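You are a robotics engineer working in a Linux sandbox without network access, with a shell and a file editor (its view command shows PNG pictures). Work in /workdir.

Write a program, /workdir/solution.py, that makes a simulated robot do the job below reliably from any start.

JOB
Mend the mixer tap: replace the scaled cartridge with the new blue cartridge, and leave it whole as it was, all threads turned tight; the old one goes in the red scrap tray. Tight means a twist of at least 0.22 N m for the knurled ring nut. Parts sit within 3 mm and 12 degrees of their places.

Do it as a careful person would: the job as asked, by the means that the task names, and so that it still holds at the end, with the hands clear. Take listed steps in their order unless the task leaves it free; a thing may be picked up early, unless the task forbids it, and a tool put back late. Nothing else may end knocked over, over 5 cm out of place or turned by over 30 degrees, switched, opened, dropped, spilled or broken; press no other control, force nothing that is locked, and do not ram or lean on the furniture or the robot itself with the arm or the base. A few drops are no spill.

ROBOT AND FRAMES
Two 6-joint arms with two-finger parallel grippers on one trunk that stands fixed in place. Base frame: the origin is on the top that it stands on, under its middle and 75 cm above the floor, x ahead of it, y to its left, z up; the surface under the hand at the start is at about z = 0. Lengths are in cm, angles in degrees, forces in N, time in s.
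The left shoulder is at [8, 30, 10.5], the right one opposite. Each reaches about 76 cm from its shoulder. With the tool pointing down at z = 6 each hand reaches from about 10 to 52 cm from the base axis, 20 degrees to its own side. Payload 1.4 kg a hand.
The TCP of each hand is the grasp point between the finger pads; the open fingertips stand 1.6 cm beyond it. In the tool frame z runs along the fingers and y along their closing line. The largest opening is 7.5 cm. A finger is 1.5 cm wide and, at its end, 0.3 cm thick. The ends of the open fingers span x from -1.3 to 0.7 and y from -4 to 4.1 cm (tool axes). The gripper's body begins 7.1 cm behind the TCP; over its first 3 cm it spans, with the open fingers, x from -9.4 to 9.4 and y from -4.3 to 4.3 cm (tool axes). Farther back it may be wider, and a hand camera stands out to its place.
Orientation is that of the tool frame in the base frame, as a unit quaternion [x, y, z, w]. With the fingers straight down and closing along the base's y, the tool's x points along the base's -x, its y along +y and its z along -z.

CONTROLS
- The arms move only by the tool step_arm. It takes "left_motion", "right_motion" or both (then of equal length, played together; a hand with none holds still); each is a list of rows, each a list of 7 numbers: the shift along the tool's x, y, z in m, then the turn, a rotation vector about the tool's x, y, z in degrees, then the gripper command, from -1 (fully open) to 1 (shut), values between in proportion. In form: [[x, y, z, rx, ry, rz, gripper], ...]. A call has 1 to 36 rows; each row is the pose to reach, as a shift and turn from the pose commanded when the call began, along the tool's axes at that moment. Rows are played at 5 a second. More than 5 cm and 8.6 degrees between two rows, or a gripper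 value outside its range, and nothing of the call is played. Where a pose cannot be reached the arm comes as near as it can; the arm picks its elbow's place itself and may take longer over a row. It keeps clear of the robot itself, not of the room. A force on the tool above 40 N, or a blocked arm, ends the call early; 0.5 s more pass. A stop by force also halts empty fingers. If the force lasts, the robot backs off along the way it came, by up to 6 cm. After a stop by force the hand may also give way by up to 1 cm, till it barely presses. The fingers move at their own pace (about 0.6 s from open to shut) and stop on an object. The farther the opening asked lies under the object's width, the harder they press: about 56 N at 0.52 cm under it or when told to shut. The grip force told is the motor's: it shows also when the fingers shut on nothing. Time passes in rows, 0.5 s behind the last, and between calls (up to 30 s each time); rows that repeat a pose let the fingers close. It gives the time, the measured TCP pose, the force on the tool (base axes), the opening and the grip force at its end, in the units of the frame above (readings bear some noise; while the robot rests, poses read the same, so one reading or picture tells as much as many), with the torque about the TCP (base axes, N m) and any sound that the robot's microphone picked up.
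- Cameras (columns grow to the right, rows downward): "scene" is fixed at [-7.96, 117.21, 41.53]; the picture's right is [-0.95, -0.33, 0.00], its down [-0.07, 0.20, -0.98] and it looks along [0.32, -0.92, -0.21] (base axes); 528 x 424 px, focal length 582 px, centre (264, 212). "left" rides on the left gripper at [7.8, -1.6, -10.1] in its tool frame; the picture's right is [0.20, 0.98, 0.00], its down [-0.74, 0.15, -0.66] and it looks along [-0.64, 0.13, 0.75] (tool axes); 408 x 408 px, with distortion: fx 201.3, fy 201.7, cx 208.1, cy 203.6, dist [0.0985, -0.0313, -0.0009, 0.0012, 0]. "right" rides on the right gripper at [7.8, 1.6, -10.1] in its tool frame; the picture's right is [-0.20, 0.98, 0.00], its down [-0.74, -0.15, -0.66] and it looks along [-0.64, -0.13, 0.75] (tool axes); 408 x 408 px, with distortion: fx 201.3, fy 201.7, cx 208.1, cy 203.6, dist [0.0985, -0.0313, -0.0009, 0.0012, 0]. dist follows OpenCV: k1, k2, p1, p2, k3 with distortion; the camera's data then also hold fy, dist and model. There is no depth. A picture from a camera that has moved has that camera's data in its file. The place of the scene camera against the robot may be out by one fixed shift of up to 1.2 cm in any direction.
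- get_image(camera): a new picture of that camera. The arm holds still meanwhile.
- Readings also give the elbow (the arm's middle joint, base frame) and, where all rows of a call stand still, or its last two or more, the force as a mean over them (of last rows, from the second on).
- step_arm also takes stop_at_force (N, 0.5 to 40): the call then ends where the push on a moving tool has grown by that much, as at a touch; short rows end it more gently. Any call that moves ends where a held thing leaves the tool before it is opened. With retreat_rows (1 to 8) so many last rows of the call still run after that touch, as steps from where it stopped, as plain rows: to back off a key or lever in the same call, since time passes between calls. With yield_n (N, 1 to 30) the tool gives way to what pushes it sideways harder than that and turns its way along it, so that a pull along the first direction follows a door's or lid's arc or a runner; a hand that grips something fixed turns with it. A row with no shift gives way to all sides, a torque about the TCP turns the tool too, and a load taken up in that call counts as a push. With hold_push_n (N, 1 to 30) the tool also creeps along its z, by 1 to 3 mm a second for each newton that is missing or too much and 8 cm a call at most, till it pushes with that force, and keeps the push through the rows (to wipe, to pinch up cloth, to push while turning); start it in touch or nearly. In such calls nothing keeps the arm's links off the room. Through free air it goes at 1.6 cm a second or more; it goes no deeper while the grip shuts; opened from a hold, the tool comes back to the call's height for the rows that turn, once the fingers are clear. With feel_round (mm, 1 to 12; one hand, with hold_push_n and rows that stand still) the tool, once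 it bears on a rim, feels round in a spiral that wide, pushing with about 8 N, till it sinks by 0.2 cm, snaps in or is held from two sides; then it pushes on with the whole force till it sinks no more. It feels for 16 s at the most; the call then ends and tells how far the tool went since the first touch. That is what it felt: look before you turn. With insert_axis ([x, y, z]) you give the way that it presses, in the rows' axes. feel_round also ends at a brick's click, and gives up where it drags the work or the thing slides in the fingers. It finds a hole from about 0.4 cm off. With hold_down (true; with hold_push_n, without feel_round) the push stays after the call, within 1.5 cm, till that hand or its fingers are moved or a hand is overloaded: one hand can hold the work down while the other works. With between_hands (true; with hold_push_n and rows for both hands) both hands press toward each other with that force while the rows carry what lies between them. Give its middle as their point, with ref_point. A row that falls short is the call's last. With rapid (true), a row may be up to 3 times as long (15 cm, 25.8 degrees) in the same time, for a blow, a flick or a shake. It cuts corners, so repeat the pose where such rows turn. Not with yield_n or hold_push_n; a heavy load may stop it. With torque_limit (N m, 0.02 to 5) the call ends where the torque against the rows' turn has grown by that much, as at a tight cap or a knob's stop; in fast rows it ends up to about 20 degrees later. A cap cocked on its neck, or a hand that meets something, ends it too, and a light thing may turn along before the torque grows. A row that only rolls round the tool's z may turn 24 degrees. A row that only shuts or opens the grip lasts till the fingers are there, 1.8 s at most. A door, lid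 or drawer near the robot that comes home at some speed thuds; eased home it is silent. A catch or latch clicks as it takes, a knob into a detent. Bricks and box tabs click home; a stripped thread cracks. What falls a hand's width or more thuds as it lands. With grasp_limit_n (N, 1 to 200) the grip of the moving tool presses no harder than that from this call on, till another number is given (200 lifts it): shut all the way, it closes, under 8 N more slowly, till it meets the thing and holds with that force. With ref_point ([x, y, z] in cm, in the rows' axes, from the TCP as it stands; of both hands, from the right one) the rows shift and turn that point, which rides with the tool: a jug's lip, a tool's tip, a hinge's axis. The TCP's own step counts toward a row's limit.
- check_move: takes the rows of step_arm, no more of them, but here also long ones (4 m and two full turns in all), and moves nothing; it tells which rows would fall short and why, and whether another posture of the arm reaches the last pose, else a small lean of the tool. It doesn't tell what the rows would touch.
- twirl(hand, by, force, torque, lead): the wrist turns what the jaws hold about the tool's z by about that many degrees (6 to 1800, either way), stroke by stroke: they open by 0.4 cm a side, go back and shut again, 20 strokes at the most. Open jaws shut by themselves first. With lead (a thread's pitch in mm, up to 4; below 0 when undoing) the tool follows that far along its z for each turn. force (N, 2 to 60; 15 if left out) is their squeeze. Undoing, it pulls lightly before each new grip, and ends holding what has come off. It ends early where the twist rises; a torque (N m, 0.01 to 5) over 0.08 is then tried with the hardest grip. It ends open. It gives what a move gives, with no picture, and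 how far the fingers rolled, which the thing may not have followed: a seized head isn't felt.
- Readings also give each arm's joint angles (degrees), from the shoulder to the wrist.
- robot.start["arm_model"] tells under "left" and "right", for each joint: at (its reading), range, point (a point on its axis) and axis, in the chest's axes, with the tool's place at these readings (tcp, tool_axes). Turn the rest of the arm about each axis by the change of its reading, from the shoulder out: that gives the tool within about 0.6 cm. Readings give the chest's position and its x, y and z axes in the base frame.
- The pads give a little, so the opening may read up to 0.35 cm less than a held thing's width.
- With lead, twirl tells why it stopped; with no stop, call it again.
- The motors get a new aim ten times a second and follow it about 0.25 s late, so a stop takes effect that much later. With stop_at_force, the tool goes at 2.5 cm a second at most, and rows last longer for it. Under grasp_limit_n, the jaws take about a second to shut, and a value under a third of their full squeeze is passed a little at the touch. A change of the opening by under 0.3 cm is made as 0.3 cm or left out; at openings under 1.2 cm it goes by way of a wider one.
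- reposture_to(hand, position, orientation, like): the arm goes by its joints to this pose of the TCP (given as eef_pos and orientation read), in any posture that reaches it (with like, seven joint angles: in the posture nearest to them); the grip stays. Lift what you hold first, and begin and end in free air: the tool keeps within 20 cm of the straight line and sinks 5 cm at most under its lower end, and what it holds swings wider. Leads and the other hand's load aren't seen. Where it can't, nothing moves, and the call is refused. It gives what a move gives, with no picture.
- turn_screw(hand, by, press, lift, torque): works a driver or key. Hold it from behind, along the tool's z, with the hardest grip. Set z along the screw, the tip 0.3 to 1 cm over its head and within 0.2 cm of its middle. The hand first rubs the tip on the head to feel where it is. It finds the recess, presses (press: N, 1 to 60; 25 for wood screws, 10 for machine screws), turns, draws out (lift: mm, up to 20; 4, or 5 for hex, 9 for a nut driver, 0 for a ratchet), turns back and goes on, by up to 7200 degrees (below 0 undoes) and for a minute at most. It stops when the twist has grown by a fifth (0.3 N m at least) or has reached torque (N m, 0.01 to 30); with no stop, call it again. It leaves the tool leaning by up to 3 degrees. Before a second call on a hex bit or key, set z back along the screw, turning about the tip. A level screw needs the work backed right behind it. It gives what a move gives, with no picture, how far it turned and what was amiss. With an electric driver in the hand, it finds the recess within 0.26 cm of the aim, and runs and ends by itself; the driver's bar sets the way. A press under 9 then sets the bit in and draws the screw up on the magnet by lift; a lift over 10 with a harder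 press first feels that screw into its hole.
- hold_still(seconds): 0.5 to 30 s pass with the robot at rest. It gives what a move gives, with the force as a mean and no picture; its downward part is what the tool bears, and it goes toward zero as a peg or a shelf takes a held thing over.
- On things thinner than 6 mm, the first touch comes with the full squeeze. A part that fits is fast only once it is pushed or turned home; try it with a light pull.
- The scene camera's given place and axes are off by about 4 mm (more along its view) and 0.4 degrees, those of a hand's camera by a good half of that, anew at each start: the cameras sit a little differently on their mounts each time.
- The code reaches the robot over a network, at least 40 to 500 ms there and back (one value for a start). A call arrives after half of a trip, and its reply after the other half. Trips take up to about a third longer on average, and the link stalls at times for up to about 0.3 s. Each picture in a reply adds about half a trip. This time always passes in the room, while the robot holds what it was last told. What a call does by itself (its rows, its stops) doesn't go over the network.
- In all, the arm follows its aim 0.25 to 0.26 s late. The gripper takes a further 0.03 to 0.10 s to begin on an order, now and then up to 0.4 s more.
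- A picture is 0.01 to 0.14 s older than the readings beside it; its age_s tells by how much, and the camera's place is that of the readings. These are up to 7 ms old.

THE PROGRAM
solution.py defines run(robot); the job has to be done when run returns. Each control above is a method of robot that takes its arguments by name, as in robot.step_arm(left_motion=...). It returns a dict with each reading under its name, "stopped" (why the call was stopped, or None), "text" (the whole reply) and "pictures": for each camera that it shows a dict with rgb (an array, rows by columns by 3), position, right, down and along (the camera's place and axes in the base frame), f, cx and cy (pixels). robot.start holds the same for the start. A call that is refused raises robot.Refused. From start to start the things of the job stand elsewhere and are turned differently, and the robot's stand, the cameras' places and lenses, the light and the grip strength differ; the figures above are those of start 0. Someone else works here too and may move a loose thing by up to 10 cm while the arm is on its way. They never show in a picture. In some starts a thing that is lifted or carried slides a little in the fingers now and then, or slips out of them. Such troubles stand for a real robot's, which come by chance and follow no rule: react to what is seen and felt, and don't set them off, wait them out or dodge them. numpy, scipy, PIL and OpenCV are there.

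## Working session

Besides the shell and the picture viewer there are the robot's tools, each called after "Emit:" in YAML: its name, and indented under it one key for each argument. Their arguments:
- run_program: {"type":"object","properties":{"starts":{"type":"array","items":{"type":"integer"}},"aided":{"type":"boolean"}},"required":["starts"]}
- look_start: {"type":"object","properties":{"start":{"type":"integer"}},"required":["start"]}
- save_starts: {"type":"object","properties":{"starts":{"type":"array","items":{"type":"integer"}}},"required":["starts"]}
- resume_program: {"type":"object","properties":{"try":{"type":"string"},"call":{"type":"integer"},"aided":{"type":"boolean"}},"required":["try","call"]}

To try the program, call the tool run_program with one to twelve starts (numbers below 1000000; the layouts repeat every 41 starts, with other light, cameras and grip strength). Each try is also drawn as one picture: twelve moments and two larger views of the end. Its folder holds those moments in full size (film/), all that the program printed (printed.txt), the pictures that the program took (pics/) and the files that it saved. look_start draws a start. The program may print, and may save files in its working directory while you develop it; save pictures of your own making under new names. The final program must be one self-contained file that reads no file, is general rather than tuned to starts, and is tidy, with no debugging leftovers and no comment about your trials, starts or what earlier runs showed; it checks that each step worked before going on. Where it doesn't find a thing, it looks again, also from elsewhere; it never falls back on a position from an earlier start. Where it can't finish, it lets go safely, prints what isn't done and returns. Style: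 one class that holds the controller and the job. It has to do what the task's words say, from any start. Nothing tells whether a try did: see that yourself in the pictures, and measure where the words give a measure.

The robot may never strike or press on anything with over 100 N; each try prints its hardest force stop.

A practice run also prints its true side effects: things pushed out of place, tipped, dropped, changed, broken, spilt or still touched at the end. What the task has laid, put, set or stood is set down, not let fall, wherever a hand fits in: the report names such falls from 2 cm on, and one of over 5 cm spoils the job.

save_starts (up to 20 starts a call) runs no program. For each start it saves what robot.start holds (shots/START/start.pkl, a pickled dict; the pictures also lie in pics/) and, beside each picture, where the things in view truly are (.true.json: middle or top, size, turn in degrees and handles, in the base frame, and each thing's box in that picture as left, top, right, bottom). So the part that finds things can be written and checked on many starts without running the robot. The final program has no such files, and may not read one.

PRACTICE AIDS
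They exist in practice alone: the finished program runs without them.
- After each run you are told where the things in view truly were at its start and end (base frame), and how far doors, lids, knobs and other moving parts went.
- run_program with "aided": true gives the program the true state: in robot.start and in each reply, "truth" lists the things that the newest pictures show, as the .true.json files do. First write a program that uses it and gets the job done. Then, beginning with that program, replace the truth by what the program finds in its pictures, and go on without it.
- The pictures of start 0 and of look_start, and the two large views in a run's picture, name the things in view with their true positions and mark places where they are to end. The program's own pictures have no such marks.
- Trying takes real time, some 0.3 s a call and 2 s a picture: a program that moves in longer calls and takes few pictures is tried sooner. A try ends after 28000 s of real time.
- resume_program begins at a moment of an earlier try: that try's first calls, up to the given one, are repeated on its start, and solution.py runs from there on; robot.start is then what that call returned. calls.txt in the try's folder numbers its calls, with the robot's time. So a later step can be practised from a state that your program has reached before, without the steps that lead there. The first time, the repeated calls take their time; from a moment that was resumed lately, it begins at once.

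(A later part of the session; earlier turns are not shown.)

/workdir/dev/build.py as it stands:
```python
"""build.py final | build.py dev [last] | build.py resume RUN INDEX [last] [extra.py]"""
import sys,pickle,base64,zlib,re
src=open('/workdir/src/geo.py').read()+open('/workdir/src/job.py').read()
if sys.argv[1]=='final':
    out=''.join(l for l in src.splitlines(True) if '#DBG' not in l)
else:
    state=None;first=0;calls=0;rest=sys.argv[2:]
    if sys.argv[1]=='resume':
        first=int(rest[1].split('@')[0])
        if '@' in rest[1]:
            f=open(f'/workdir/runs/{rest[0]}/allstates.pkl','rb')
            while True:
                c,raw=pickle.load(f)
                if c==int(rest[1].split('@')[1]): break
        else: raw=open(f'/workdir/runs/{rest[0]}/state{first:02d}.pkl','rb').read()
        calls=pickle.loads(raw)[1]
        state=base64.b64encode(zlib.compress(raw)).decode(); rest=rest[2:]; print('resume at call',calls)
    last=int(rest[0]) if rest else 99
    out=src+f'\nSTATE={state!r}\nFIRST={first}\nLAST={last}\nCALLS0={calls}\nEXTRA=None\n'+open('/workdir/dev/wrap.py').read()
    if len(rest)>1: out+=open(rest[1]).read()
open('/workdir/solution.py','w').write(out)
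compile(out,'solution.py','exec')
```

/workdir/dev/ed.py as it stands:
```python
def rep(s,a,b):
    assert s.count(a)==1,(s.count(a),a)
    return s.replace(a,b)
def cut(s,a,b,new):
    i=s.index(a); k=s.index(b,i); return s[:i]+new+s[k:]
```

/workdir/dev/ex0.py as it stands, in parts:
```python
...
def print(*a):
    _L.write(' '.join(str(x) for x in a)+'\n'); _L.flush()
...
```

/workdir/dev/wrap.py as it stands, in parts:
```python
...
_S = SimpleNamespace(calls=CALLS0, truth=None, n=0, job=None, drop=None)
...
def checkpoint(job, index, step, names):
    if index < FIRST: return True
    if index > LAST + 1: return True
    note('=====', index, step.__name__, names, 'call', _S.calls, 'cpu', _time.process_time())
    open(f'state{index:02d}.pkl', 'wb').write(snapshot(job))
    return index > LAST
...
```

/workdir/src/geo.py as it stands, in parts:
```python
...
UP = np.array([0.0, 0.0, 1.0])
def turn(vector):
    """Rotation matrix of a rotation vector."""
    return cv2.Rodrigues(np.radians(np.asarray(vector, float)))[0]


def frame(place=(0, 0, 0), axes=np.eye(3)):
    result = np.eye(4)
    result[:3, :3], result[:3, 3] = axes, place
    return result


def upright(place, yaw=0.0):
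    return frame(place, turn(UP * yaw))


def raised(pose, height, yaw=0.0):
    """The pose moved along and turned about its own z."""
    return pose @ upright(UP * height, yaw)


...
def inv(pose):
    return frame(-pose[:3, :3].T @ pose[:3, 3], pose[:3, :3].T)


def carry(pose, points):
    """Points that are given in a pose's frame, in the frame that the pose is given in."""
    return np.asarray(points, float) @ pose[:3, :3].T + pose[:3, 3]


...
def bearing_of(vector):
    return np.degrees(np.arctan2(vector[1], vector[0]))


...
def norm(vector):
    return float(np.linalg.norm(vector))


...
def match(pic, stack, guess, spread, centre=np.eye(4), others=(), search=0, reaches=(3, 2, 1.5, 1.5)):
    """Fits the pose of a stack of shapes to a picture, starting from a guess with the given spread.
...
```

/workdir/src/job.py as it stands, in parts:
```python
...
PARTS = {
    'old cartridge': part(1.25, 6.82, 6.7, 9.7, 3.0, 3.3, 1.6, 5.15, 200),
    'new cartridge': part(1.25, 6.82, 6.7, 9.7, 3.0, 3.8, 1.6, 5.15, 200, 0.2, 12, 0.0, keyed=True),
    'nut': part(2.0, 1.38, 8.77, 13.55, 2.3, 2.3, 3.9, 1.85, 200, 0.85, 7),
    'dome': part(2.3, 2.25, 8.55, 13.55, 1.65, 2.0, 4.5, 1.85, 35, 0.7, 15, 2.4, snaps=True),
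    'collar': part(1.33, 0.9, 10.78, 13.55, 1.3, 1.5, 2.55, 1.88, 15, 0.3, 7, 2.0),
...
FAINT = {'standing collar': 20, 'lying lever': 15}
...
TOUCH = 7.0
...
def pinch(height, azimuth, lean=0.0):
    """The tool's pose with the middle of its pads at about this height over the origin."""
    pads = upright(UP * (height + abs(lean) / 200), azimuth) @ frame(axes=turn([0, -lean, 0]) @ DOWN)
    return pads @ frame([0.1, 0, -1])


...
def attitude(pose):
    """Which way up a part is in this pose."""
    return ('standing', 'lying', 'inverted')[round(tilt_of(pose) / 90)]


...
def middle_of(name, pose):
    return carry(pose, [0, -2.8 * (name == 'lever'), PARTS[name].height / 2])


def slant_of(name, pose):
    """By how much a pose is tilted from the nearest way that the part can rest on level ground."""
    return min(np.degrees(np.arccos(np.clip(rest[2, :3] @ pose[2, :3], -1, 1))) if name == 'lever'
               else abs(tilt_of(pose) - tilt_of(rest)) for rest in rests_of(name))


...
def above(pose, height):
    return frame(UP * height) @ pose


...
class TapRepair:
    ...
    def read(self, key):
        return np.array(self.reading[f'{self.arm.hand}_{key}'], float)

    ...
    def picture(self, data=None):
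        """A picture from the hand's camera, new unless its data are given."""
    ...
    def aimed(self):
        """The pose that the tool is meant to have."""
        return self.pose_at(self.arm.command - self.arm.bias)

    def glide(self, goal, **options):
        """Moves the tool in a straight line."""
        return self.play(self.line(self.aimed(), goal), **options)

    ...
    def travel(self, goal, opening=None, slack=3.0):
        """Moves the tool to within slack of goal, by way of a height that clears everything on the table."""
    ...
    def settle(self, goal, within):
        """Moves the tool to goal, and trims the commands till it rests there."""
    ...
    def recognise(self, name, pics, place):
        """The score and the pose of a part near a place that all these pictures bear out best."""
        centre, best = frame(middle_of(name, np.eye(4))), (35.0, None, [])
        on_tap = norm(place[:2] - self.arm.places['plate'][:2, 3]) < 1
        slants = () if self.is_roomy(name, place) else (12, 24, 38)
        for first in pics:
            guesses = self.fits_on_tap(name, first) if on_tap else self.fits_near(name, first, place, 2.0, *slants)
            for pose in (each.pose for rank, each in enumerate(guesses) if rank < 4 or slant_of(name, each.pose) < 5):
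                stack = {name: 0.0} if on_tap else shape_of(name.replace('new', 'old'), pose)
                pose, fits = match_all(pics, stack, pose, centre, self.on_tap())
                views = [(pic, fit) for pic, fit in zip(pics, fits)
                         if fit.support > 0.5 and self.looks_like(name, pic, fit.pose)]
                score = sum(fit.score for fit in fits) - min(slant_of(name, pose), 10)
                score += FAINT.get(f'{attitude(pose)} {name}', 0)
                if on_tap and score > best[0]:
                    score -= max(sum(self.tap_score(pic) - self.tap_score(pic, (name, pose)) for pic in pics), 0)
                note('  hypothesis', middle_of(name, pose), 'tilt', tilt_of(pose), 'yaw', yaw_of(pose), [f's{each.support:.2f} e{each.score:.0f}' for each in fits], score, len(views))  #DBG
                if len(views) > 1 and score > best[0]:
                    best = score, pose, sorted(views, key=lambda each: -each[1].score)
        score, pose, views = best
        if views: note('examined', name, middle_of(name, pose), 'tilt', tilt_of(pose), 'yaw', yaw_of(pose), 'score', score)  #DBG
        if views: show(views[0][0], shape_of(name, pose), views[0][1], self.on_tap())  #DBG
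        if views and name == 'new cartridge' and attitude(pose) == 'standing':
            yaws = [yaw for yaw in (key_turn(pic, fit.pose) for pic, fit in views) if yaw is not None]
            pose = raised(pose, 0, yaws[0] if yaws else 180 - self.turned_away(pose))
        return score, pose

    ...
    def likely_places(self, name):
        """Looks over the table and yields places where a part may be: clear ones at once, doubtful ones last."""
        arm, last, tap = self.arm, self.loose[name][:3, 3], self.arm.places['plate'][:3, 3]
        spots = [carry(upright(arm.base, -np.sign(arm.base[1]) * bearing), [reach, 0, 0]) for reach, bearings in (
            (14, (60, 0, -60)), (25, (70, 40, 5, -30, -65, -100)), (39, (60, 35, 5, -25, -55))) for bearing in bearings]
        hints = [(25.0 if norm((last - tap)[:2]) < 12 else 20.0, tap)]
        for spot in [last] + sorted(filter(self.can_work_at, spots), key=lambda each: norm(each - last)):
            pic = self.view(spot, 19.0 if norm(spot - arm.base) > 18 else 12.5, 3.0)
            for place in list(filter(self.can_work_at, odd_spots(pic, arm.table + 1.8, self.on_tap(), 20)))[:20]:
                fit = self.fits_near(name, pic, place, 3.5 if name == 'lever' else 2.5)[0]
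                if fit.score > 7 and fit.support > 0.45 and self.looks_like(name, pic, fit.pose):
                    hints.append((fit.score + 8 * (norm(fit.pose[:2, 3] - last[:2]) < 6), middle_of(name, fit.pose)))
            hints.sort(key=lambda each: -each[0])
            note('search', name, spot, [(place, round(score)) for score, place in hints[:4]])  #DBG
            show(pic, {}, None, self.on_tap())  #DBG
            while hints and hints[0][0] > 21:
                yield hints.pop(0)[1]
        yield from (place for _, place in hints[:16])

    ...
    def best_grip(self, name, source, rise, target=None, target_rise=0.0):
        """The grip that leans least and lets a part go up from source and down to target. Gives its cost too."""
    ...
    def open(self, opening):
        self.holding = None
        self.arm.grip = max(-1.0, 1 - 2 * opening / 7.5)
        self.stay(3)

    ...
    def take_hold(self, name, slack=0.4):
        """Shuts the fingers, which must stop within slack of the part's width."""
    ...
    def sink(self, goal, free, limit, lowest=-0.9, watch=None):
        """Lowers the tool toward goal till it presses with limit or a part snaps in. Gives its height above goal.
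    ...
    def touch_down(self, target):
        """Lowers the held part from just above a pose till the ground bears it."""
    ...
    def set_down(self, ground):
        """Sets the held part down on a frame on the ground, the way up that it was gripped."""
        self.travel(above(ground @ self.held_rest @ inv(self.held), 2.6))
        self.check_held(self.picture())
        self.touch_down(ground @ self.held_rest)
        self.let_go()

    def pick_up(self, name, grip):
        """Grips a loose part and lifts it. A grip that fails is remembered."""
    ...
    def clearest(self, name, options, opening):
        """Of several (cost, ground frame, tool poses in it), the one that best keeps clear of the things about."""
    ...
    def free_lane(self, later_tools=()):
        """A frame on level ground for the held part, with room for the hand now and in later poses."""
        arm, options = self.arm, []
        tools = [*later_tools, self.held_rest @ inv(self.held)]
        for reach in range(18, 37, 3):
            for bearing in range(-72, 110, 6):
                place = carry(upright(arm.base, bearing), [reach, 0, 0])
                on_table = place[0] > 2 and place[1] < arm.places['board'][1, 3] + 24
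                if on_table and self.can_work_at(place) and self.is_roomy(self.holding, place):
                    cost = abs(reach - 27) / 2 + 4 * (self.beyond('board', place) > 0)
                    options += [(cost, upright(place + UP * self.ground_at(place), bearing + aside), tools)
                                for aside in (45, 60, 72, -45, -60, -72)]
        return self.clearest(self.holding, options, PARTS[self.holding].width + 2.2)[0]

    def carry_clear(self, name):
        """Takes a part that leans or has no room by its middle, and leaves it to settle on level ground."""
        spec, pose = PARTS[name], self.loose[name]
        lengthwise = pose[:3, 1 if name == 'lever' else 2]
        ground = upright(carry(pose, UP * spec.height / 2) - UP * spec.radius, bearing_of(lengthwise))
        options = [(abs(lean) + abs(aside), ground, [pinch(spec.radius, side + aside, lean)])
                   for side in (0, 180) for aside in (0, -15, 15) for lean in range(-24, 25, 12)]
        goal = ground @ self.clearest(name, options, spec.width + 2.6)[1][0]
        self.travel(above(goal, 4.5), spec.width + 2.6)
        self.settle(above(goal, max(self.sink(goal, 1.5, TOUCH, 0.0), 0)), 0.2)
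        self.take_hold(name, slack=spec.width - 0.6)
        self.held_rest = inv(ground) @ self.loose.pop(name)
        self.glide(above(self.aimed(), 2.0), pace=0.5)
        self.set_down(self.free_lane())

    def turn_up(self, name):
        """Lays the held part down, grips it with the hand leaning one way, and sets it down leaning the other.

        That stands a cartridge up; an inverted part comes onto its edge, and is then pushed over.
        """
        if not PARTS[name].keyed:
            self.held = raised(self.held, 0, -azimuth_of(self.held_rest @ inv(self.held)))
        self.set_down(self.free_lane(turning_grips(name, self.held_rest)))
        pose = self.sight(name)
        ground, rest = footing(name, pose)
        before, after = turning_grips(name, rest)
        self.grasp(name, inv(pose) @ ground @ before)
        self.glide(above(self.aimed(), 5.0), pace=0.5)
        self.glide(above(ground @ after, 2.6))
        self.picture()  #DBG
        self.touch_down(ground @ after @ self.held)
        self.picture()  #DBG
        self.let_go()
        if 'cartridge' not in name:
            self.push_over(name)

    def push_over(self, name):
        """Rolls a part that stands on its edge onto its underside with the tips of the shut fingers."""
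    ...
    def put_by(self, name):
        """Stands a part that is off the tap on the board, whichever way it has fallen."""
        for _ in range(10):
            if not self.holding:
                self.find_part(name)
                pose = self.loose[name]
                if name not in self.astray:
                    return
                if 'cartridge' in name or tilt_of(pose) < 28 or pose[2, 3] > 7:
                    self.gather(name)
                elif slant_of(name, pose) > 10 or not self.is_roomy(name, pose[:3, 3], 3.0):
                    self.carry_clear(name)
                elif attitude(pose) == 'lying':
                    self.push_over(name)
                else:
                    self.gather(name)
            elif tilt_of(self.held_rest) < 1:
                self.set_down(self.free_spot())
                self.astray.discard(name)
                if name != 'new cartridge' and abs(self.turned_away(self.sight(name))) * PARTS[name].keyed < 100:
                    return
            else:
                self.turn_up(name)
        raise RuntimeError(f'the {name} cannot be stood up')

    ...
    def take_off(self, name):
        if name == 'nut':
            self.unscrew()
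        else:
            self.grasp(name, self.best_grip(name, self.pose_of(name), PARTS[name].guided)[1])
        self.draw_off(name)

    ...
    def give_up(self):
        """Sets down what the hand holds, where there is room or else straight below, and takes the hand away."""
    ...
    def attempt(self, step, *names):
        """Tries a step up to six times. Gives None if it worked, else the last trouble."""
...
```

```bash
cd /workdir && cat > /tmp/t7.py <<'E'
import glob,re
for lg in sorted(glob.glob('/workdir/runs/0[123]*/log.txt')):
    L=open(lg).read().split('\n'); out=[]; name=None
    for i,l in enumerate(L):
        m=re.match(r'(?:examined|spot|search) (\w+)',l)
        if m: name=m.group(1)
        m=re.match(r'clearest .*\] \S+ \[ *(\S+) +(\S+) +(\S+)',l)
        if m and float(m.group(1))>1.0:
            key={'lever':'mixer.leve','dome':'dome.cove','nut':'ring.nut','collar':'colla.ring'}.get(name)
            for k in L[i:i+40]:
                mm=key and re.search(re.escape(key)+r' \[[^]]*\] y\S+ t(\d+)',k)
                if mm: out.append(f'{name}->{mm.group(1)}'); break
    if out: print(lg.split('/')[-2],out)
E
python3 /tmp/t7.py; grep -h "TROUBLE.*slipped" runs/02[3-9]*/log.txt runs/03[0-7]*/log.txt | sed 's/\[.*//' | sort | uniq -c; grep -l DROP runs/0[23]*/log.txt | wc -l; cat dev/x4.py
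```

```text
021_start46 ['lever->90', 'lever->0']
021_start48 ['dome->0']
022_start48 ['lever->90', 'lever->90', 'lever->90', 'lever->0', 'lever->90', 'lever->0']
024_start52 ['collar->0', 'lever->90', 'lever->90', 'lever->90', 'lever->90', 'lever->0']
024_start54 ['collar->0', 'dome->0', 'nut->0', 'lever->0']
024_start55 ['dome->0', 'lever->90', 'lever->0']
024_start57 ['lever->48', 'dome->0', 'nut->0']
024_start58 ['lever->90', 'lever->0', 'dome->0', 'lever->38']
025_start52 ['lever->0']
025_start82 ['lever->90', 'lever->90', 'lever->180', 'lever->90', 'lever->0', 'dome->0', 'lever->0']
025_start84 ['lever->90', 'lever->0', 'nut->180', 'nut->180', 'nut->180', 'nut->180', 'nut->180', 'nut->180', 'nut->180']
025_start85 ['lever->0']
032_start164 ['lever->90', 'lever->0']
032_start173 ['lever->90', 'lever->0']
037_start257 ['lever->90', 'lever->90', 'lever->90', 'lever->0']
037_start259 ['lever->90', 'lever->0']
     22 TROUBLE the collar slipped out of the fingers 
     16 TROUBLE the dome slipped out of the fingers 
     27 TROUBLE the lever slipped out of the fingers 
      7 TROUBLE the new cartridge slipped out of the fingers 
     14 TROUBLE the nut slipped out of the fingers 
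      7 TROUBLE the old cartridge slipped out of the fingers 
18

DROPS = {'off': ('lever', 'collar', 'dome', 'nut', 'old cartridge'), 'on': ('new cartridge', 'nut', 'dome', 'collar', 'lever')}
UPTO = 12
def EXTRA(job):
    rng = np.random.default_rng(int(abs(job.reading['left_eef_pos'][2]) * 1000 + abs(job.reading['right_eef_pos'][0]) * 77700) + 1)
    done = getattr(job, 'done', set()); job.done = done
    T = TapRepair
    draw_off, put_on = T.draw_off, T.put_on
    def d(self, name):
        draw_off(self, name)
        if name in DROPS['off'] and ('off', name) not in done:
            done.add(('off', name)); _S.drop = int(rng.integers(0, 24))
    def p(self, name):
        if name in DROPS['on'] and ('on', name) not in done:
            done.add(('on', name)); _S.drop = int(rng.integers(0, 16))
        return put_on(self, name)
    T.draw_off, T.put_on = d, p
    out = []
    for index, (_, step, *names) in enumerate(job.steps()):
        if index > UPTO: break
        if checkpoint(job, index, step, names): continue
        for attempt in range(6):
            try:
                if attempt: job.back_off()
                step(*names); out.append(f'{index}:{attempt}'); break
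            except (RuntimeError, LookupError, job.robot.Refused) as trouble:
                note('TROUBLE', trouble, [f.name for f in traceback.extract_tb(trouble.__traceback__)][1:])
                if 'was not found' in str(trouble) and attempt > 1: out.append(f'{index}:NOTFOUND'); break
        else: out.append(f'{index}:FAIL')
        if out[-1][-1] not in '0123456':
            job.give_up(); break
    print(out)
```

```bash
cd /workdir && cp src/job.py dev/job_v11.py && cat > /tmp/e1.py <<'E'
import sys; sys.path.insert(0,'/workdir/dev')
from ed import *
s=open('/workdir/src/job.py').read()
s=cut(s,"    def carry_clear(self, name):","    def turn_up(self, name):",'''    def take_by_middle(self, name, height):
        """Picks a fallen part up from above, across its middle, with the pads at this height on it."""
        spec, pose = PARTS[name], self.loose[name]
        lengthwise = pose[:3, 1 if name == 'lever' else 2]
        ground = upright(carry(pose, UP * spec.height / 2) - UP * spec.radius, bearing_of(lengthwise))
        options = [(abs(lean) + abs(aside), ground, [pinch(height, side + aside, lean)])
                   for side in (0, 180) for aside in (0, -15, 15) for lean in range(-24, 25, 12)]
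        goal = ground @ self.clearest(name, options, spec.width + 2.6)[1][0]
        self.travel(above(goal, 4.5), spec.width + 2.6)
        self.settle(above(goal, max(self.sink(goal, 1.5, TOUCH, 0.0), 0)), 0.2)
        self.take_hold(name, slack=spec.width - 0.6)
        self.held_rest = inv(ground) @ self.loose.pop(name)
        self.glide(above(self.aimed(), 2.0), pace=0.5)

    def carry_clear(self, name):
        """Takes a part that leans or has no room, and leaves it to settle on level ground."""
        self.take_by_middle(name, PARTS[name].radius)
        self.set_down(self.free_lane())

    def lean_over(self, name):
        """Holds a part that lies on its side by its faces, leans it past its balance and draws the fingers out."""
        self.take_by_middle(name, PARTS[name].radius + 0.7)
        rim = frame(self.held_rest[:3, 3] * [1, 1, 0])
        self.held_rest = rim @ frame(axes=turn(50 * np.cross(self.held_rest[:3, 2], UP))) @ inv(rim) @ self.held_rest
        target = self.free_lane() @ self.held_rest
        self.travel(above(target @ inv(self.held), 2.6))
        self.touch_down(target)
        self.picture()  #DBG
        self.open(self.held_width + 1.0)
        self.glide(raised(self.aimed(), -4.0), pace=0.5)

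''')
s=rep(s,"""        if 'cartridge' not in name:
            self.push_over(name)
""","""        if name in ('nut', 'dome', 'collar'):
            self.push_over(name)
""")
s=rep(s,"an inverted part comes onto its edge, and is then pushed over.","an inverted part comes onto its edge, and a ring is then pushed over.")
s=rep(s,"""                elif slant_of(name, pose) > 10 or not self.is_roomy""","""                elif name == 'lever' and attitude(pose) == 'lying' and slant_of(name, pose) < 15:
                    self.lean_over(name)
                elif slant_of(name, pose) > 10 or not self.is_roomy""")
s=rep(s,"for aside in (45, 60, 72, -45, -60, -72)]","for aside in (45, 60, 72, 90, -45, -60, -72, -90)]")
s=rep(s,"""        hints = [(25.0 if norm((last - tap)[:2]) < 12 else 20.0, tap)]
""","""        hints = [(25.0 if norm((last - tap)[:2]) < 12 else 20.0, tap)]
        hints += [(21.5, middle_of(name, self.loose[name]))] * (attitude(self.loose[name]) != 'standing')
""")
s=rep(s,"""                score += FAINT.get(f'{attitude(pose)} {name}', 0)
""","""                score += FAINT.get(f'{attitude(pose)} {name}', 0)
                score += 12 * (attitude(pose) == attitude(last) != 'standing' and norm((pose - last)[:2, 3]) < 6)
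""")
s=rep(s,"centre, best = frame(middle_of(name, np.eye(4))), (35.0, None, [])","centre, last, best = frame(middle_of(name, np.eye(4))), self.loose[name], (35.0, None, [])")
open('/workdir/src/job.py','w').write(s)
E
python3 /tmp/e1.py; cat > dev/x5.py <<'E'

def EXTRA(job):
    rng = np.random.default_rng(int(abs(job.reading['left_eef_pos'][2]) * 1000 + abs(job.reading['right_eef_pos'][0]) * 77700) + 1)
    out = [job.attempt(job.look_round)]
    job.take_off('lever'); _S.drop = int(rng.integers(3, 20))
    for k in range(3):
        checkpoint(job, k + 1, job.remove, ['lever']); c = _S.calls
        r = job.attempt(job.remove, 'lever'); out.append((r, _S.calls - c))
        if r: job.give_up(); break
        if k == 2: break
        seat = raised(job.arm.places['plate'], 12)
        job.pick_up('lever', job.best_grip('lever', job.loose['lever'], 3.5, seat, 2.3)[1])
        job.travel(raised(job.arm.places['plate'], 15.5) @ inv(job.held)); _S.drop = int(rng.integers(3, 16))
    print(out)
E
python3 dev/build.py dev 99 dev/x5.py
```

```text
(no output)
```

Emit:
run_program:
  starts: [257,259,260,261,262,263,264,265,266,268,269,271]
  aided: true

```text
start 257: the program ran to its end; ended at 1102 s after 484 calls; force stops 0; side effects: mx lever was dropped, not set down; picture: runs/038_start257/film.png
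truly, at the start (base frame, cm): mixer tap middle [34.1, 18.5, 4.9], turned -62.0 degrees; blue cartridge middle [35.4, 37.7, 4.5], turned -87.0 degrees; red collar ring middle [35.6, 19.3, 11.2], turned -62.0 degrees; dome cover middle [35.6, 19.3, 9.6], turned -62.0 degrees; mixer lever middle [33.1, 18.0, 13.2], turned -62.0 degrees; red scrap tray top [28.2, -10.2, 0.4], turned -60.0 degrees; spare parts board middle [28.2, 43.3, 0.6], turned -87.0 degrees; mixer tap leaflet middle [58.1, 15.4, 13.3], turned -88.0 degrees; red scrap tray middle [28.2, -10.2, 1.1], turned -60.0 degrees
truly, at the end (base frame, cm): mixer tap middle [34.1, 18.5, 4.9], turned -62.0 degrees; blue cartridge middle [35.4, 37.7, 4.5], turned -87.0 degrees; mixer lever middle [15.8, 24.4, 1.2], turned 176.0 degrees; spare parts board middle [28.2, 43.3, 0.6], turned -87.0 degrees; red scrap tray middle [28.2, -10.2, 1.1], turned -60.0 degrees; mixer tap leaflet middle [58.1, 15.4, 13.3], turned -88.0 degrees
[None, (None, 128), (None, 178), (RuntimeError('a place is out of reach'), 93)]

start 259: the program ran to its end; ended at 1168 s after 442 calls; force stops 0; side effects: none; picture: runs/038_start259/film.png
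truly, at the start (base frame, cm): mixer tap middle [27.7, 9.4, 4.9], turned -54.0 degrees; blue cartridge middle [39.6, 32.7, 4.5], turned -89.0 degrees; dome cover middle [29.0, 10.4, 9.6], turned -54.0 degrees; mixer lever middle [26.8, 8.7, 13.2], turned -54.0 degrees; red scrap tray top [35.9, -16.9, 0.4], turned -120.0 degrees; spare parts board middle [32.7, 38.6, 0.6], turned -89.0 degrees; red scrap tray middle [35.9, -16.9, 1.1], turned -120.0 degrees; mixer tap leaflet middle [58.2, 10.0, 13.3], turned -91.0 degrees
truly, at the end (base frame, cm): mixer tap middle [27.7, 9.4, 4.9], turned -54.0 degrees; red collar ring middle [29.0, 10.4, 11.2], turned -54.0 degrees; dome cover middle [29.0, 10.4, 9.6], turned -54.0 degrees; mixer lever middle [25.8, 40.3, 2.3], turned 71.0 degrees; scaled cartridge middle [28.9, 10.3, 10.1], turned -54.0 degrees; red scrap tray top [35.9, -16.9, 0.4], turned -120.0 degrees; spare parts board middle [32.7, 38.6, 0.6], turned -89.0 degrees; mixer tap leaflet middle [58.2, 10.0, 13.3], turned -91.0 degrees
ent call last):
  File "solution.py", line 1854, in run
    EXTRA(job) if EXTRA else job.work()
    ~~~~~^^^^^
  File "solution.py", line 1870, in EXTRA
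    job.travel(raised(job.arm.places['plate'], 15.5) @ inv(job.held)); _S.drop = int(rng.integers(3, 16))
    ~~~~~~~~~~^^^^^^^^^^^^^^^^^^^^^^^^^^^^^^^^^^^^^^^^^^^^^^^^^^^^^^^
  File "solution.py", line 755, in travel
    stopped = self.play(rise + rise[-1:] + over + [top, top] + self.line(end, goal))
  File "solution.py", line 706, in play
    self.lose_hold()
    ~~~~~~~~~~~~~~^^
  File "solution.py", line 1198, in lose_hold
    raise RuntimeError(f'the {name} slipped out of the fingers')
RuntimeError: the lever slipped out of the fingers

start 260: the program ran to its end; ended at 752 s after 319 calls; force stops 0; side effects: none; picture: runs/038_start260/film.png
truly, at the start (base frame, cm): mixer tap middle [21.3, -0.6, 4.9], turned -103.0 degrees; blue cartridge middle [37.0, 19.5, 4.5], turned -92.0 degrees; dome cover middle [23.0, -1.0, 9.6], turned -103.0 degrees; mixer lever middle [20.3, -0.3, 13.2], turned -103.0 degrees; red scrap tray top [33.8, -27.9, 0.4], turned -99.0 degrees; red scrap tray middle [33.8, -27.9, 1.1], turned -99.0 degrees; spare parts board middle [30.4, 25.7, 0.6], turned -92.0 degrees; mixer tap leaflet middle [56.8, -15.7, 13.3], turned -93.0 degrees
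truly, at the end (base frame, cm): mixer tap middle [21.3, -0.6, 4.9], turned -103.0 degrees; blue cartridge middle [38.0, 11.3, 1.1], turned -94.0 degrees; red collar ring middle [23.0, -1.0, 11.2], turned -103.0 degrees; dome cover middle [23.0, -1.0, 9.6], turned -103.0 degrees; mixer lever middle [24.9, 24.0, 2.3], turned -107.0 degrees; scaled cartridge middle [22.8, -0.9, 10.1], turned -103.0 degrees; red scrap tray top [33.8, -27.9, 0.4], turned -99.0 degrees; spare parts board middle [30.4, 25.7, 0.6], turned -92.0 degrees
 EXTRA else job.work()
    ~~~~~^^^^^
  File "solution.py", line 1869, in EXTRA
    job.pick_up('lever', job.best_grip('lever', job.loose['lever'], 3.5, seat, 2.3)[1])
    ~~~~~~~~~~~^^^^^^^^^^^^^^^^^^^^^^^^^^^^^^^^^^^^^^^^^^^^^^^^^^^^^^^^^^^^^^^^^^^^^^^^
  File "solution.py", line 1261, in pick_up
    self.grasp(name, grip)
    ~~~~~~~~~~^^^^^^^^^^^^
  File "solution.py", line 1190, in grasp
    self.come_to(name, grip, PARTS[name].width + 2.2)
    ~~~~~~~~~~~~^^^^^^^^^^^^^^^^^^^^^^^^^^^^^^^^^^^^^
  File "solution.py", line 1161, in come_to
    pose = self.sight(name)
  File "solution.py", line 1067, in sight
    raise RuntimeError(f'the {name} has moved')
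RuntimeError: the lever has moved

start 261: the program ran to its end; ended at 934 s after 367 calls; force stops 0; side effects: mx lever was dropped, not set down; picture: runs/038_start261/film.png
truly, at the start (base frame, cm): mixer tap middle [20.9, -0.9, 4.9], turned -84.0 degrees; blue cartridge middle [38.1, 17.2, 4.5], turned -89.0 degrees; dome cover middle [22.6, -0.7, 9.6], turned -84.0 degrees; mixer lever middle [19.8, -1.0, 13.2], turned -84.0 degrees; red scrap tray top [28.5, -26.2, 0.4], turned -109.0 degrees; spare parts board middle [31.2, 23.1, 0.6], turned -89.0 degrees; red scrap tray middle [28.5, -26.2, 1.1], turned -109.0 degrees; mixer tap leaflet middle [57.4, -2.9, 13.3], turned -85.0 degrees
truly, at the end (base frame, cm): mixer tap middle [20.9, -0.9, 4.9], turned -84.0 degrees; blue cartridge middle [38.1, 17.2, 4.5], turned -89.0 degrees; red collar ring middle [22.6, -0.7, 11.2], turned -84.0 degrees; dome cover middle [22.6, -0.7, 9.6], turned -84.0 degrees; mixer lever middle [31.2, 31.7, 2.3], turned -110.0 degrees; scaled cartridge middle [22.4, -0.7, 10.1], turned -84.0 degrees; red scrap tray top [28.5, -26.2, 0.4], turned -109.0 degrees; spare parts board middle [31.2, 23.1, 0.6], turned -89.0 degrees; mixer tap leaflet middle [57.4, -2.9, 13.3], turned -85.0 degrees
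[None, (None, 15), (None, 189), (None, 78)]

start 262: the program ran to its end; ended at 648 s after 233 calls; force stops 0; side effects: mx lever was dropped, not set down; picture: runs/038_start262/film.png
truly, at the start (base frame, cm): mixer tap middle [20.3, -3.7, 4.9], turned -72.0 degrees; blue cartridge middle [36.2, 15.4, 4.5], turned -100.0 degrees; red collar ring middle [21.9, -3.2, 11.2], turned -72.0 degrees; dome cover middle [21.9, -3.2, 9.6], turned -72.0 degrees; mixer lever middle [19.2, -4.1, 13.2], turned -72.0 degrees; red scrap tray top [26.6, -26.4, 0.4], turned -94.0 degrees; spare parts board middle [30.5, 22.5, 0.6], turned -100.0 degrees; red scrap tray middle [26.6, -26.4, 1.1], turned -94.0 degrees; mixer tap leaflet middle [57.2, -3.5, 13.3], turned -87.0 degrees
truly, at the end (base frame, cm): mixer tap middle [20.3, -3.7, 4.9], turned -72.0 degrees; blue cartridge middle [36.2, 15.4, 4.5], turned -100.0 degrees; red collar ring middle [21.9, -3.2, 11.2], turned -72.0 degrees; dome cover middle [21.9, -3.2, 9.6], turned -72.0 degrees; mixer lever middle [30.7, 28.4, 2.3], turned -67.0 degrees; scaled cartridge middle [21.7, -3.3, 10.1], turned -72.0 degrees; red scrap tray top [26.6, -26.4, 0.4], turned -94.0 degrees; spare parts board middle [30.5, 22.5, 0.6], turned -100.0 degrees; mixer tap leaflet middle [57.2, -3.5, 13.3], turned -87.0 degrees
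[None, (None, 41), (None, 55), (None, 47)]

start 263: the program ran to its end; ended at 669 s after 224 calls; force stops 0; side effects: mx lever is still touched; picture: runs/038_start263/film.png
truly, at the start (base frame, cm): mixer tap middle [23.8, 5.8, 4.9], turned -61.0 degrees; blue cartridge middle [35.8, 28.7, 4.5], turned -90.0 degrees; dome cover middle [25.3, 6.7, 9.6], turned -61.0 degrees; mixer lever middle [22.8, 5.3, 13.2], turned -61.0 degrees; red scrap tray top [27.8, -21.7, 0.4], turned -80.0 degrees; spare parts board middle [28.9, 34.6, 0.6], turned -90.0 degrees; mixer tap leaflet middle [54.9, 19.5, 13.3], turned -93.0 degrees; red scrap tray middle [27.8, -21.7, 1.1], turned -80.0 degrees
truly, at the end (base frame, cm): mixer tap middle [23.8, 5.8, 4.9], turned -61.0 degrees; blue cartridge middle [35.9, 28.7, 4.5], turned -90.0 degrees; red collar ring middle [25.3, 6.7, 11.2], turned -61.0 degrees; dome cover middle [25.3, 6.7, 9.6], turned -61.0 degrees; mixer lever middle [33.8, 36.1, 3.0], turned 19.0 degrees; scaled cartridge middle [25.1, 6.6, 10.1], turned -61.0 degrees; red scrap tray top [27.8, -21.7, 0.4], turned -80.0 degrees; spare parts board middle [28.9, 34.6, 0.6], turned -90.0 degrees; mixer tap leaflet middle [54.9, 19.5, 13.3], turned -93.0 degrees
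[None, (RuntimeError('a place is out of reach'), 156)]

start 264: the program ran to its end; ended at 918 s after 429 calls; force stops 0; side effects: mx lever was dropped, not set down; picture: runs/038_start264/film.png
truly, at the start (base frame, cm): mixer tap middle [28.2, 5.5, 4.9], turned -65.0 degrees; blue cartridge middle [36.3, 23.9, 4.5], turned -93.0 degrees; dome cover middle [29.7, 6.3, 9.6], turned -65.0 degrees; mixer lever middle [27.2, 5.1, 13.2], turned -65.0 degrees; red scrap tray top [37.8, -16.8, 0.4], turned -75.0 degrees; spare parts board middle [29.8, 30.3, 0.6], turned -93.0 degrees; red scrap tray middle [37.8, -16.8, 1.1], turned -75.0 degrees; mixer tap leaflet middle [58.3, 16.3, 13.3], turned -94.0 degrees
truly, at the end (base frame, cm): mixer tap middle [28.2, 5.5, 4.9], turned -65.0 degrees; blue cartridge middle [36.3, 23.9, 4.5], turned -93.0 degrees; red collar ring middle [29.7, 6.3, 11.2], turned -64.0 degrees; dome cover middle [29.7, 6.3, 9.6], turned -65.0 degrees; mixer lever middle [24.2, 29.7, 2.3], turned -73.0 degrees; scaled cartridge middle [29.6, 6.2, 10.1], turned -65.0 degrees; red scrap tray top [37.8, -16.8, 0.4], turned -75.0 degrees; spare parts board middle [29.8, 30.2, 0.6], turned -93.0 degrees; mixer tap leaflet middle [58.3, 16.3, 13.3], turned -94.0 degrees
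[None, (None, 49), (None, 283), (None, 13)]

start 265: the program ran to its end; ended at 246 s after 113 calls; force stops 0; side effects: none; picture: runs/038_start265/film.png
truly, at the start (base frame, cm): mixer tap middle [26.3, 12.7, 4.9], turned -98.0 degrees; blue cartridge middle [38.3, 33.3, 4.5], turned -79.0 degrees; red collar ring middle [28.0, 12.5, 11.2], turned -98.0 degrees; dome cover middle [28.0, 12.5, 9.6], turned -98.0 degrees; mixer lever middle [25.2, 12.9, 13.2], turned -98.0 degrees; red scrap tray top [27.2, -15.7, 0.4], turned -95.0 degrees; spare parts board middle [30.4, 37.9, 0.6], turned -79.0 degrees; red scrap tray middle [27.2, -15.7, 1.1], turned -95.0 degrees; mixer tap leaflet middle [52.1, 0.2, 13.3], turned -99.0 degrees
truly, at the end (base frame, cm): mixer tap middle [26.3, 12.7, 4.9], turned -98.0 degrees; blue cartridge middle [38.3, 33.3, 4.5], turned -79.0 degrees; red collar ring middle [28.0, 12.5, 11.2], turned -98.0 degrees; dome cover middle [28.0, 12.5, 9.6], turned -98.0 degrees; mixer lever middle [25.8, 42.7, 2.6], turned -112.0 degrees; scaled cartridge middle [27.8, 12.5, 10.1], turned -98.0 degrees; red scrap tray top [27.2, -15.7, 0.4], turned -95.0 degrees; spare parts board middle [30.4, 37.8, 0.6], turned -79.0 degrees
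ent call last):
  File "solution.py", line 1854, in run
    EXTRA(job) if EXTRA else job.work()
    ~~~~~^^^^^
  File "solution.py", line 1870, in EXTRA
    job.travel(raised(job.arm.places['plate'], 15.5) @ inv(job.held)); _S.drop = int(rng.integers(3, 16))
    ~~~~~~~~~~^^^^^^^^^^^^^^^^^^^^^^^^^^^^^^^^^^^^^^^^^^^^^^^^^^^^^^^
  File "solution.py", line 755, in travel
    stopped = self.play(rise + rise[-1:] + over + [top, top] + self.line(end, goal))
  File "solution.py", line 706, in play
    self.lose_hold()
    ~~~~~~~~~~~~~~^^
  File "solution.py", line 1198, in lose_hold
    raise RuntimeError(f'the {name} slipped out of the fingers')
RuntimeError: the lever slipped out of the fingers

start 266: the program ran to its end; ended at 1052 s after 500 calls; force stops 0; side effects: mx lever was dropped, not set down; picture: runs/038_start266/film.png
truly, at the start (base frame, cm): mixer tap middle [32.1, 18.5, 4.9], turned -70.0 degrees; blue cartridge middle [40.5, 36.6, 4.5], turned -89.0 degrees; red collar ring middle [33.7, 19.1, 11.2], turned -70.0 degrees; dome cover middle [33.7, 19.1, 9.6], turned -70.0 degrees; mixer lever middle [31.0, 18.1, 13.2], turned -70.0 degrees; spare parts board middle [33.6, 42.5, 0.6], turned -89.0 degrees; mixer tap leaflet middle [58.2, 19.5, 13.3], turned -94.0 degrees; red scrap tray middle [35.2, -7.4, 1.1], turned -111.0 degrees
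truly, at the end (base frame, cm): mixer tap middle [32.1, 18.5, 4.9], turned -70.0 degrees; blue cartridge middle [40.5, 36.6, 4.5], turned -89.0 degrees; red collar ring middle [33.7, 19.1, 11.2], turned -70.0 degrees; dome cover middle [33.7, 19.1, 9.6], turned -70.0 degrees; mixer lever middle [26.1, 41.1, 2.3], turned -96.0 degrees; scaled cartridge middle [33.5, 19.0, 10.1], turned -70.0 degrees; red scrap tray top [35.2, -7.4, 0.4], turned -111.0 degrees; spare parts board middle [33.6, 42.5, 0.6], turned -89.0 degrees; mixer tap leaflet middle [58.2, 19.5, 13.3], turned -94.0 degrees
[None, (None, 179), (None, 63), (None, 175)]

start 268: the program ran to its end; ended at 418 s after 193 calls; force stops 0; side effects: none; picture: runs/038_start268/film.png
truly, at the start (base frame, cm): mixer tap middle [19.9, 13.8, 4.9], turned -69.0 degrees; blue cartridge middle [35.7, 35.3, 4.5], turned -93.0 degrees; dome cover middle [21.5, 14.4, 9.6], turned -69.0 degrees; mixer lever middle [18.9, 13.4, 13.2], turned -69.0 degrees; red scrap tray top [32.4, -13.2, 0.4], turned -104.0 degrees; spare parts board middle [29.2, 41.6, 0.6], turned -93.0 degrees; red scrap tray middle [32.4, -13.2, 1.1], turned -104.0 degrees; mixer tap leaflet middle [57.5, 11.6, 13.3], turned -85.0 degrees
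truly, at the end (base frame, cm): mixer tap middle [19.9, 13.8, 4.9], turned -69.0 degrees; blue cartridge middle [35.7, 35.3, 4.5], turned -93.0 degrees; red collar ring middle [21.5, 14.4, 11.2], turned -69.0 degrees; dome cover middle [21.5, 14.4, 9.6], turned -69.0 degrees; mixer lever middle [29.5, 47.2, 2.6], turned 121.0 degrees; scaled cartridge middle [21.3, 14.4, 10.1], turned -69.0 degrees; spare parts board middle [29.2, 41.6, 0.6], turned -93.0 degrees
[None, (RuntimeError('a place is out of reach'), 119)]

start 269: the program ran to its end; ended at 1558 s after 588 calls; force stops 0; side effects: mx lever was dropped, not set down; picture: runs/038_start269/film.png
truly, at the start (base frame, cm): mixer tap middle [25.3, 5.5, 4.9], turned -97.0 degrees; blue cartridge middle [38.6, 27.3, 4.5], turned -78.0 degrees; dome cover middle [27.0, 5.3, 9.6], turned -97.0 degrees; mixer lever middle [24.2, 5.6, 13.2], turned -97.0 degrees; red scrap tray top [26.7, -16.3, 0.4], turned -56.0 degrees; spare parts board middle [30.6, 31.7, 0.6], turned -78.0 degrees; red scrap tray middle [26.7, -16.3, 1.1], turned -56.0 degrees; mixer tap leaflet middle [58.1, 0.6, 13.3], turned -94.0 degrees
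truly, at the end (base frame, cm): mixer tap middle [25.3, 5.5, 4.9], turned -97.0 degrees; blue cartridge middle [38.6, 27.3, 4.5], turned -78.0 degrees; red collar ring middle [27.0, 5.3, 11.2], turned -97.0 degrees; dome cover middle [27.0, 5.3, 9.6], turned -97.0 degrees; mixer lever middle [29.2, 32.5, 2.3], turned -115.0 degrees; scaled cartridge middle [26.8, 5.3, 10.1], turned -97.0 degrees; red scrap tray top [26.7, -16.3, 0.4], turned -56.0 degrees; spare parts board middle [30.6, 31.7, 0.6], turned -78.0 degrees
[None, (None, 145), (None, 180), (None, 180)]

start 271: the program ran to its end; ended at 363 s after 161 calls; force stops 0; side effects: mx lever was dropped, not set down; picture: runs/038_start271/film.png
truly, at the start (base frame, cm): mixer tap middle [25.8, 6.4, 4.9], turned -64.0 degrees; blue cartridge middle [39.7, 29.1, 4.5], turned -77.0 degrees; dome cover middle [27.3, 7.1, 9.6], turned -64.0 degrees; mixer lever middle [24.8, 5.9, 13.2], turned -64.0 degrees; red scrap tray top [30.0, -20.2, 0.4], turned -124.0 degrees; spare parts board middle [31.7, 33.3, 0.6], turned -77.0 degrees; red scrap tray middle [30.0, -20.2, 1.1], turned -124.0 degrees; mixer tap leaflet middle [57.5, 7.5, 13.3], turned -90.0 degrees
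truly, at the end (base frame, cm): mixer tap middle [25.8, 6.4, 4.9], turned -64.0 degrees; blue cartridge middle [39.7, 29.1, 4.5], turned -77.0 degrees; red collar ring middle [27.3, 7.1, 11.2], turned -64.0 degrees; dome cover middle [27.3, 7.1, 9.6], turned -64.0 degrees; mixer lever middle [28.9, 28.9, 2.3], turned -51.0 degrees; scaled cartridge middle [27.2, 7.0, 10.1], turned -64.0 degrees; red scrap tray top [30.0, -20.2, 0.4], turned -124.0 degrees; spare parts board middle [31.7, 33.3, 0.6], turned -77.0 degrees; mixer tap leaflet middle [57.5, 7.5, 13.3], turned -90.0 degrees
[None, (None, 48), (None, 13), (None, 13)]
```

```bash
cd /workdir; for r in runs/038_*; do echo "== $r"; grep -E "TROUBLE" $r/log.txt | grep -v slipped | cut -c1-200 | uniq -c; done; for s in 263 268; do echo; echo $s; grep -E "TROUBLE|examined lever|clearest|truth.*leve" runs/038_start$s/log.txt | cut -c1-170 | tail -32; done
```

```text
== runs/038_start257
      1 TROUBLE a place is out of reach ['remove', 'put_by', 'lean_over', 'touch_down', 'sink', 'glide', 'line', 'leaned']
      1 TROUBLE the lever has moved ['remove', 'put_by', 'turn_up', 'sight']
      2 TROUBLE something is in the way of the fingers at the lever ['remove', 'put_by', 'gather', 'pick_up', 'grasp', 'come_to']
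      3 TROUBLE a place is out of reach ['back_off', 'glide', 'line', 'leaned']
== runs/038_start259
      1 TROUBLE the lever has moved ['remove', 'put_by', 'gather', 'pick_up', 'grasp', 'come_to', 'sight']
== runs/038_start260
      1 TROUBLE a place is out of reach ['remove', 'put_by', 'lean_over', 'touch_down', 'sink', 'glide', 'line', 'leaned']
      1 TROUBLE the lever has moved ['remove', 'put_by', 'turn_up', 'sight']
== runs/038_start261
      1 TROUBLE something is in the way of the fingers at the lever ['remove', 'put_by', 'gather', 'pick_up', 'grasp', 'come_to']
== runs/038_start262
== runs/038_start263
      1 TROUBLE a place is out of reach ['remove', 'put_by', 'lean_over', 'touch_down', 'sink', 'glide', 'line', 'leaned']
      4 TROUBLE a place is out of reach ['remove', 'put_by', 'turn_up', 'set_down', 'touch_down', 'sink', 'glide', 'line', 'leaned']
== runs/038_start264
      1 TROUBLE the fingers missed the lever ['remove', 'put_by', 'carry_clear', 'take_by_middle', 'take_hold']
      1 TROUBLE a place is out of reach ['remove', 'put_by', 'lean_over', 'touch_down', 'sink', 'glide', 'line', 'leaned']
      1 TROUBLE the lever has moved ['remove', 'put_by', 'turn_up', 'sight']
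== runs/038_start265
== runs/038_start266
== runs/038_start268
      1 TROUBLE a place is out of reach ['remove', 'put_by', 'lean_over', 'touch_down', 'sink', 'glide', 'line', 'leaned']
      4 TROUBLE a place is out of reach ['remove', 'put_by', 'turn_up', 'set_down', 'touch_down', 'sink', 'glide', 'line', 'leaned']
== runs/038_start269
== runs/038_start271

263
      truth mixer.tap [23.8, 5.8, 4.9] y-61 t0; blue.cart [35.8, 28.7, 4.5] y-90 t0; colla.ring [25.3, 6.7, 11.2] y-61 t0; dome.cove [25.3, 6.7, 9.6] y-61 t0; mixer.leve 
      truth mixer.leve [23.0, 5.1, 16.3] y-61 t1
TROUBLE the lever slipped out of the fingers ['remove', 'put_by', 'free_spot', 'view', 'travel', 'play', 'lose_hold']
      truth mixer.leve [33.1, 16.6, 1.5] y155 t90
examined lever [33.96 17.28  1.25] tilt 87.77 yaw 76.74 score 59.16
clearest 4.65 [31.38 18.28 -0.25] 158.85 [  0.1  -0.    3.6   0.    0.  180. ]
clearest 5.11 [31.68 38.33  1.1 ] 108.00 [  0.05   3.15   3.03   0.83  75.77 163.21]
TROUBLE a place is out of reach ['remove', 'put_by', 'lean_over', 'touch_down', 'sink', 'glide', 'line', 'leaned']
clearest 57.24 [15.27 58.52 -0.  ] 144.00 [ 0.51  0.    1.9   0.   36.    0.  ]
      truth mixer.leve [16.0, 54.6, 3.9] y63 t42
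TROUBLE a place is out of reach ['remove', 'put_by', 'turn_up', 'set_down', 'touch_down', 'sink', 'glide', 'line', 'leaned']
clearest 71.95 [35.34 36.23  1.1 ] 84.00 [ 0.51  0.    1.9   0.   36.    0.  ]
      truth mixer.leve [32.4, 33.5, 5.0] y13 t41
TROUBLE a place is out of reach ['remove', 'put_by', 'turn_up', 'set_down', 'touch_down', 'sink', 'glide', 'line', 'leaned']
clearest 57.40 [15.27 58.52 -0.  ] 144.00 [ 0.51  0.    1.9   0.   36.    0.  ]
      truth blue.cart [35.9, 28.7, 4.5] y-90 t0; mixer.leve [15.8, 54.8, 3.8] y64 t42
TROUBLE a place is out of reach ['remove', 'put_by', 'turn_up', 'set_down', 'touch_down', 'sink', 'glide', 'line', 'leaned']
clearest 57.51 [15.27 58.52 -0.  ] 144.00 [ 0.51  0.    1.9   0.   36.    0.  ]
      truth mixer.leve [15.8, 54.8, 4.0] y63 t41
TROUBLE a place is out of reach ['remove', 'put_by', 'turn_up', 'set_down', 'touch_down', 'sink', 'glide', 'line', 'leaned']
      truth mixer.leve [27.9, 34.3, 19.0] y-5 t91
clearest 122.69 [27.84 42.41  1.1 ] 86.05 [ -1.53   0.53   1.28  66.39 -72.16 -78.74]
clearest 7.07 [34.53 39.26  1.1 ] 108.00 [  0.32   3.08   3.18  -2.11  74.81 160.11]
      truth mixer.leve [32.5, 35.6, 5.1] y27 t42

268
      truth mixer.tap [19.9, 13.8, 4.9] y-69 t0; blue.cart [35.7, 35.3, 4.5] y-93 t0; dome.cove [21.5, 14.4, 9.6] y-69 t0; mixer.leve [18.9, 13.4, 13.2] y-69 t0; parts.bo
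      truth mixer.leve [19.0, 13.3, 16.2] y-69 t1
      truth mixer.leve [23.7, 39.5, 18.8] y-63 t6
clearest -7.51 [21.42 50.07  1.42] -38.31 [ 0.02 -0.18  1.86  2.7  -2.49 90.73]
TROUBLE the lever slipped out of the fingers ['remove', 'put_by', 'set_down', 'travel', 'play', 'lose_hold']
      truth mixer.leve [30.4, 36.7, 2.6] y-66 t90
examined lever [31.11 37.06  2.32] tilt 88.74 yaw 12.98 score 82.56
clearest 5.36 [30.09 39.63  0.84] 111.53 [  0.1  -0.    3.6   0.    0.  180. ]
clearest 6.76 [31.97 45.    1.42] -60.00 [  0.06  -3.22   3.08   0.48 -75.78 162.84]
TROUBLE a place is out of reach ['remove', 'put_by', 'lean_over', 'touch_down', 'sink', 'glide', 'line', 'leaned']
clearest 21.85 [ 2.85 59.84  0.32] 24.00 [ 0.51  0.    1.9   0.   36.    0.  ]
      truth mixer.leve [1.0, 56.2, 3.2] y-83 t43
TROUBLE a place is out of reach ['remove', 'put_by', 'turn_up', 'set_down', 'touch_down', 'sink', 'glide', 'line', 'leaned']
clearest 21.85 [ 2.85 59.84  0.32] 24.00 [ 0.51  0.    1.9   0.   36.    0.  ]
      truth mixer.leve [0.8, 56.1, 3.3] y-83 t43
TROUBLE a place is out of reach ['remove', 'put_by', 'turn_up', 'set_down', 'touch_down', 'sink', 'glide', 'line', 'leaned']
clearest 21.85 [ 2.85 59.84  0.32] 24.00 [ 0.51  0.    1.9   0.   36.    0.  ]
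      truth mixer.leve [0.9, 56.1, 3.3] y-84 t43
TROUBLE a place is out of reach ['remove', 'put_by', 'turn_up', 'set_down', 'touch_down', 'sink', 'glide', 'line', 'leaned']
clearest 21.85 [ 2.85 59.84  0.32] 24.00 [ 0.51  0.    1.9   0.   36.    0.  ]
      truth mixer.leve [0.9, 56.3, 3.2] y-83 t43
TROUBLE a place is out of reach ['remove', 'put_by', 'turn_up', 'set_down', 'touch_down', 'sink', 'glide', 'line', 'leaned']
      truth mixer.leve [28.8, 42.0, 18.2] y55 t89
clearest 6.76 [31.97 45.    1.42] -60.00 [  0.06  -3.22   3.08   0.48 -75.78 162.84]
      truth mixer.leve [27.9, 46.1, 5.0] y-166 t41
```

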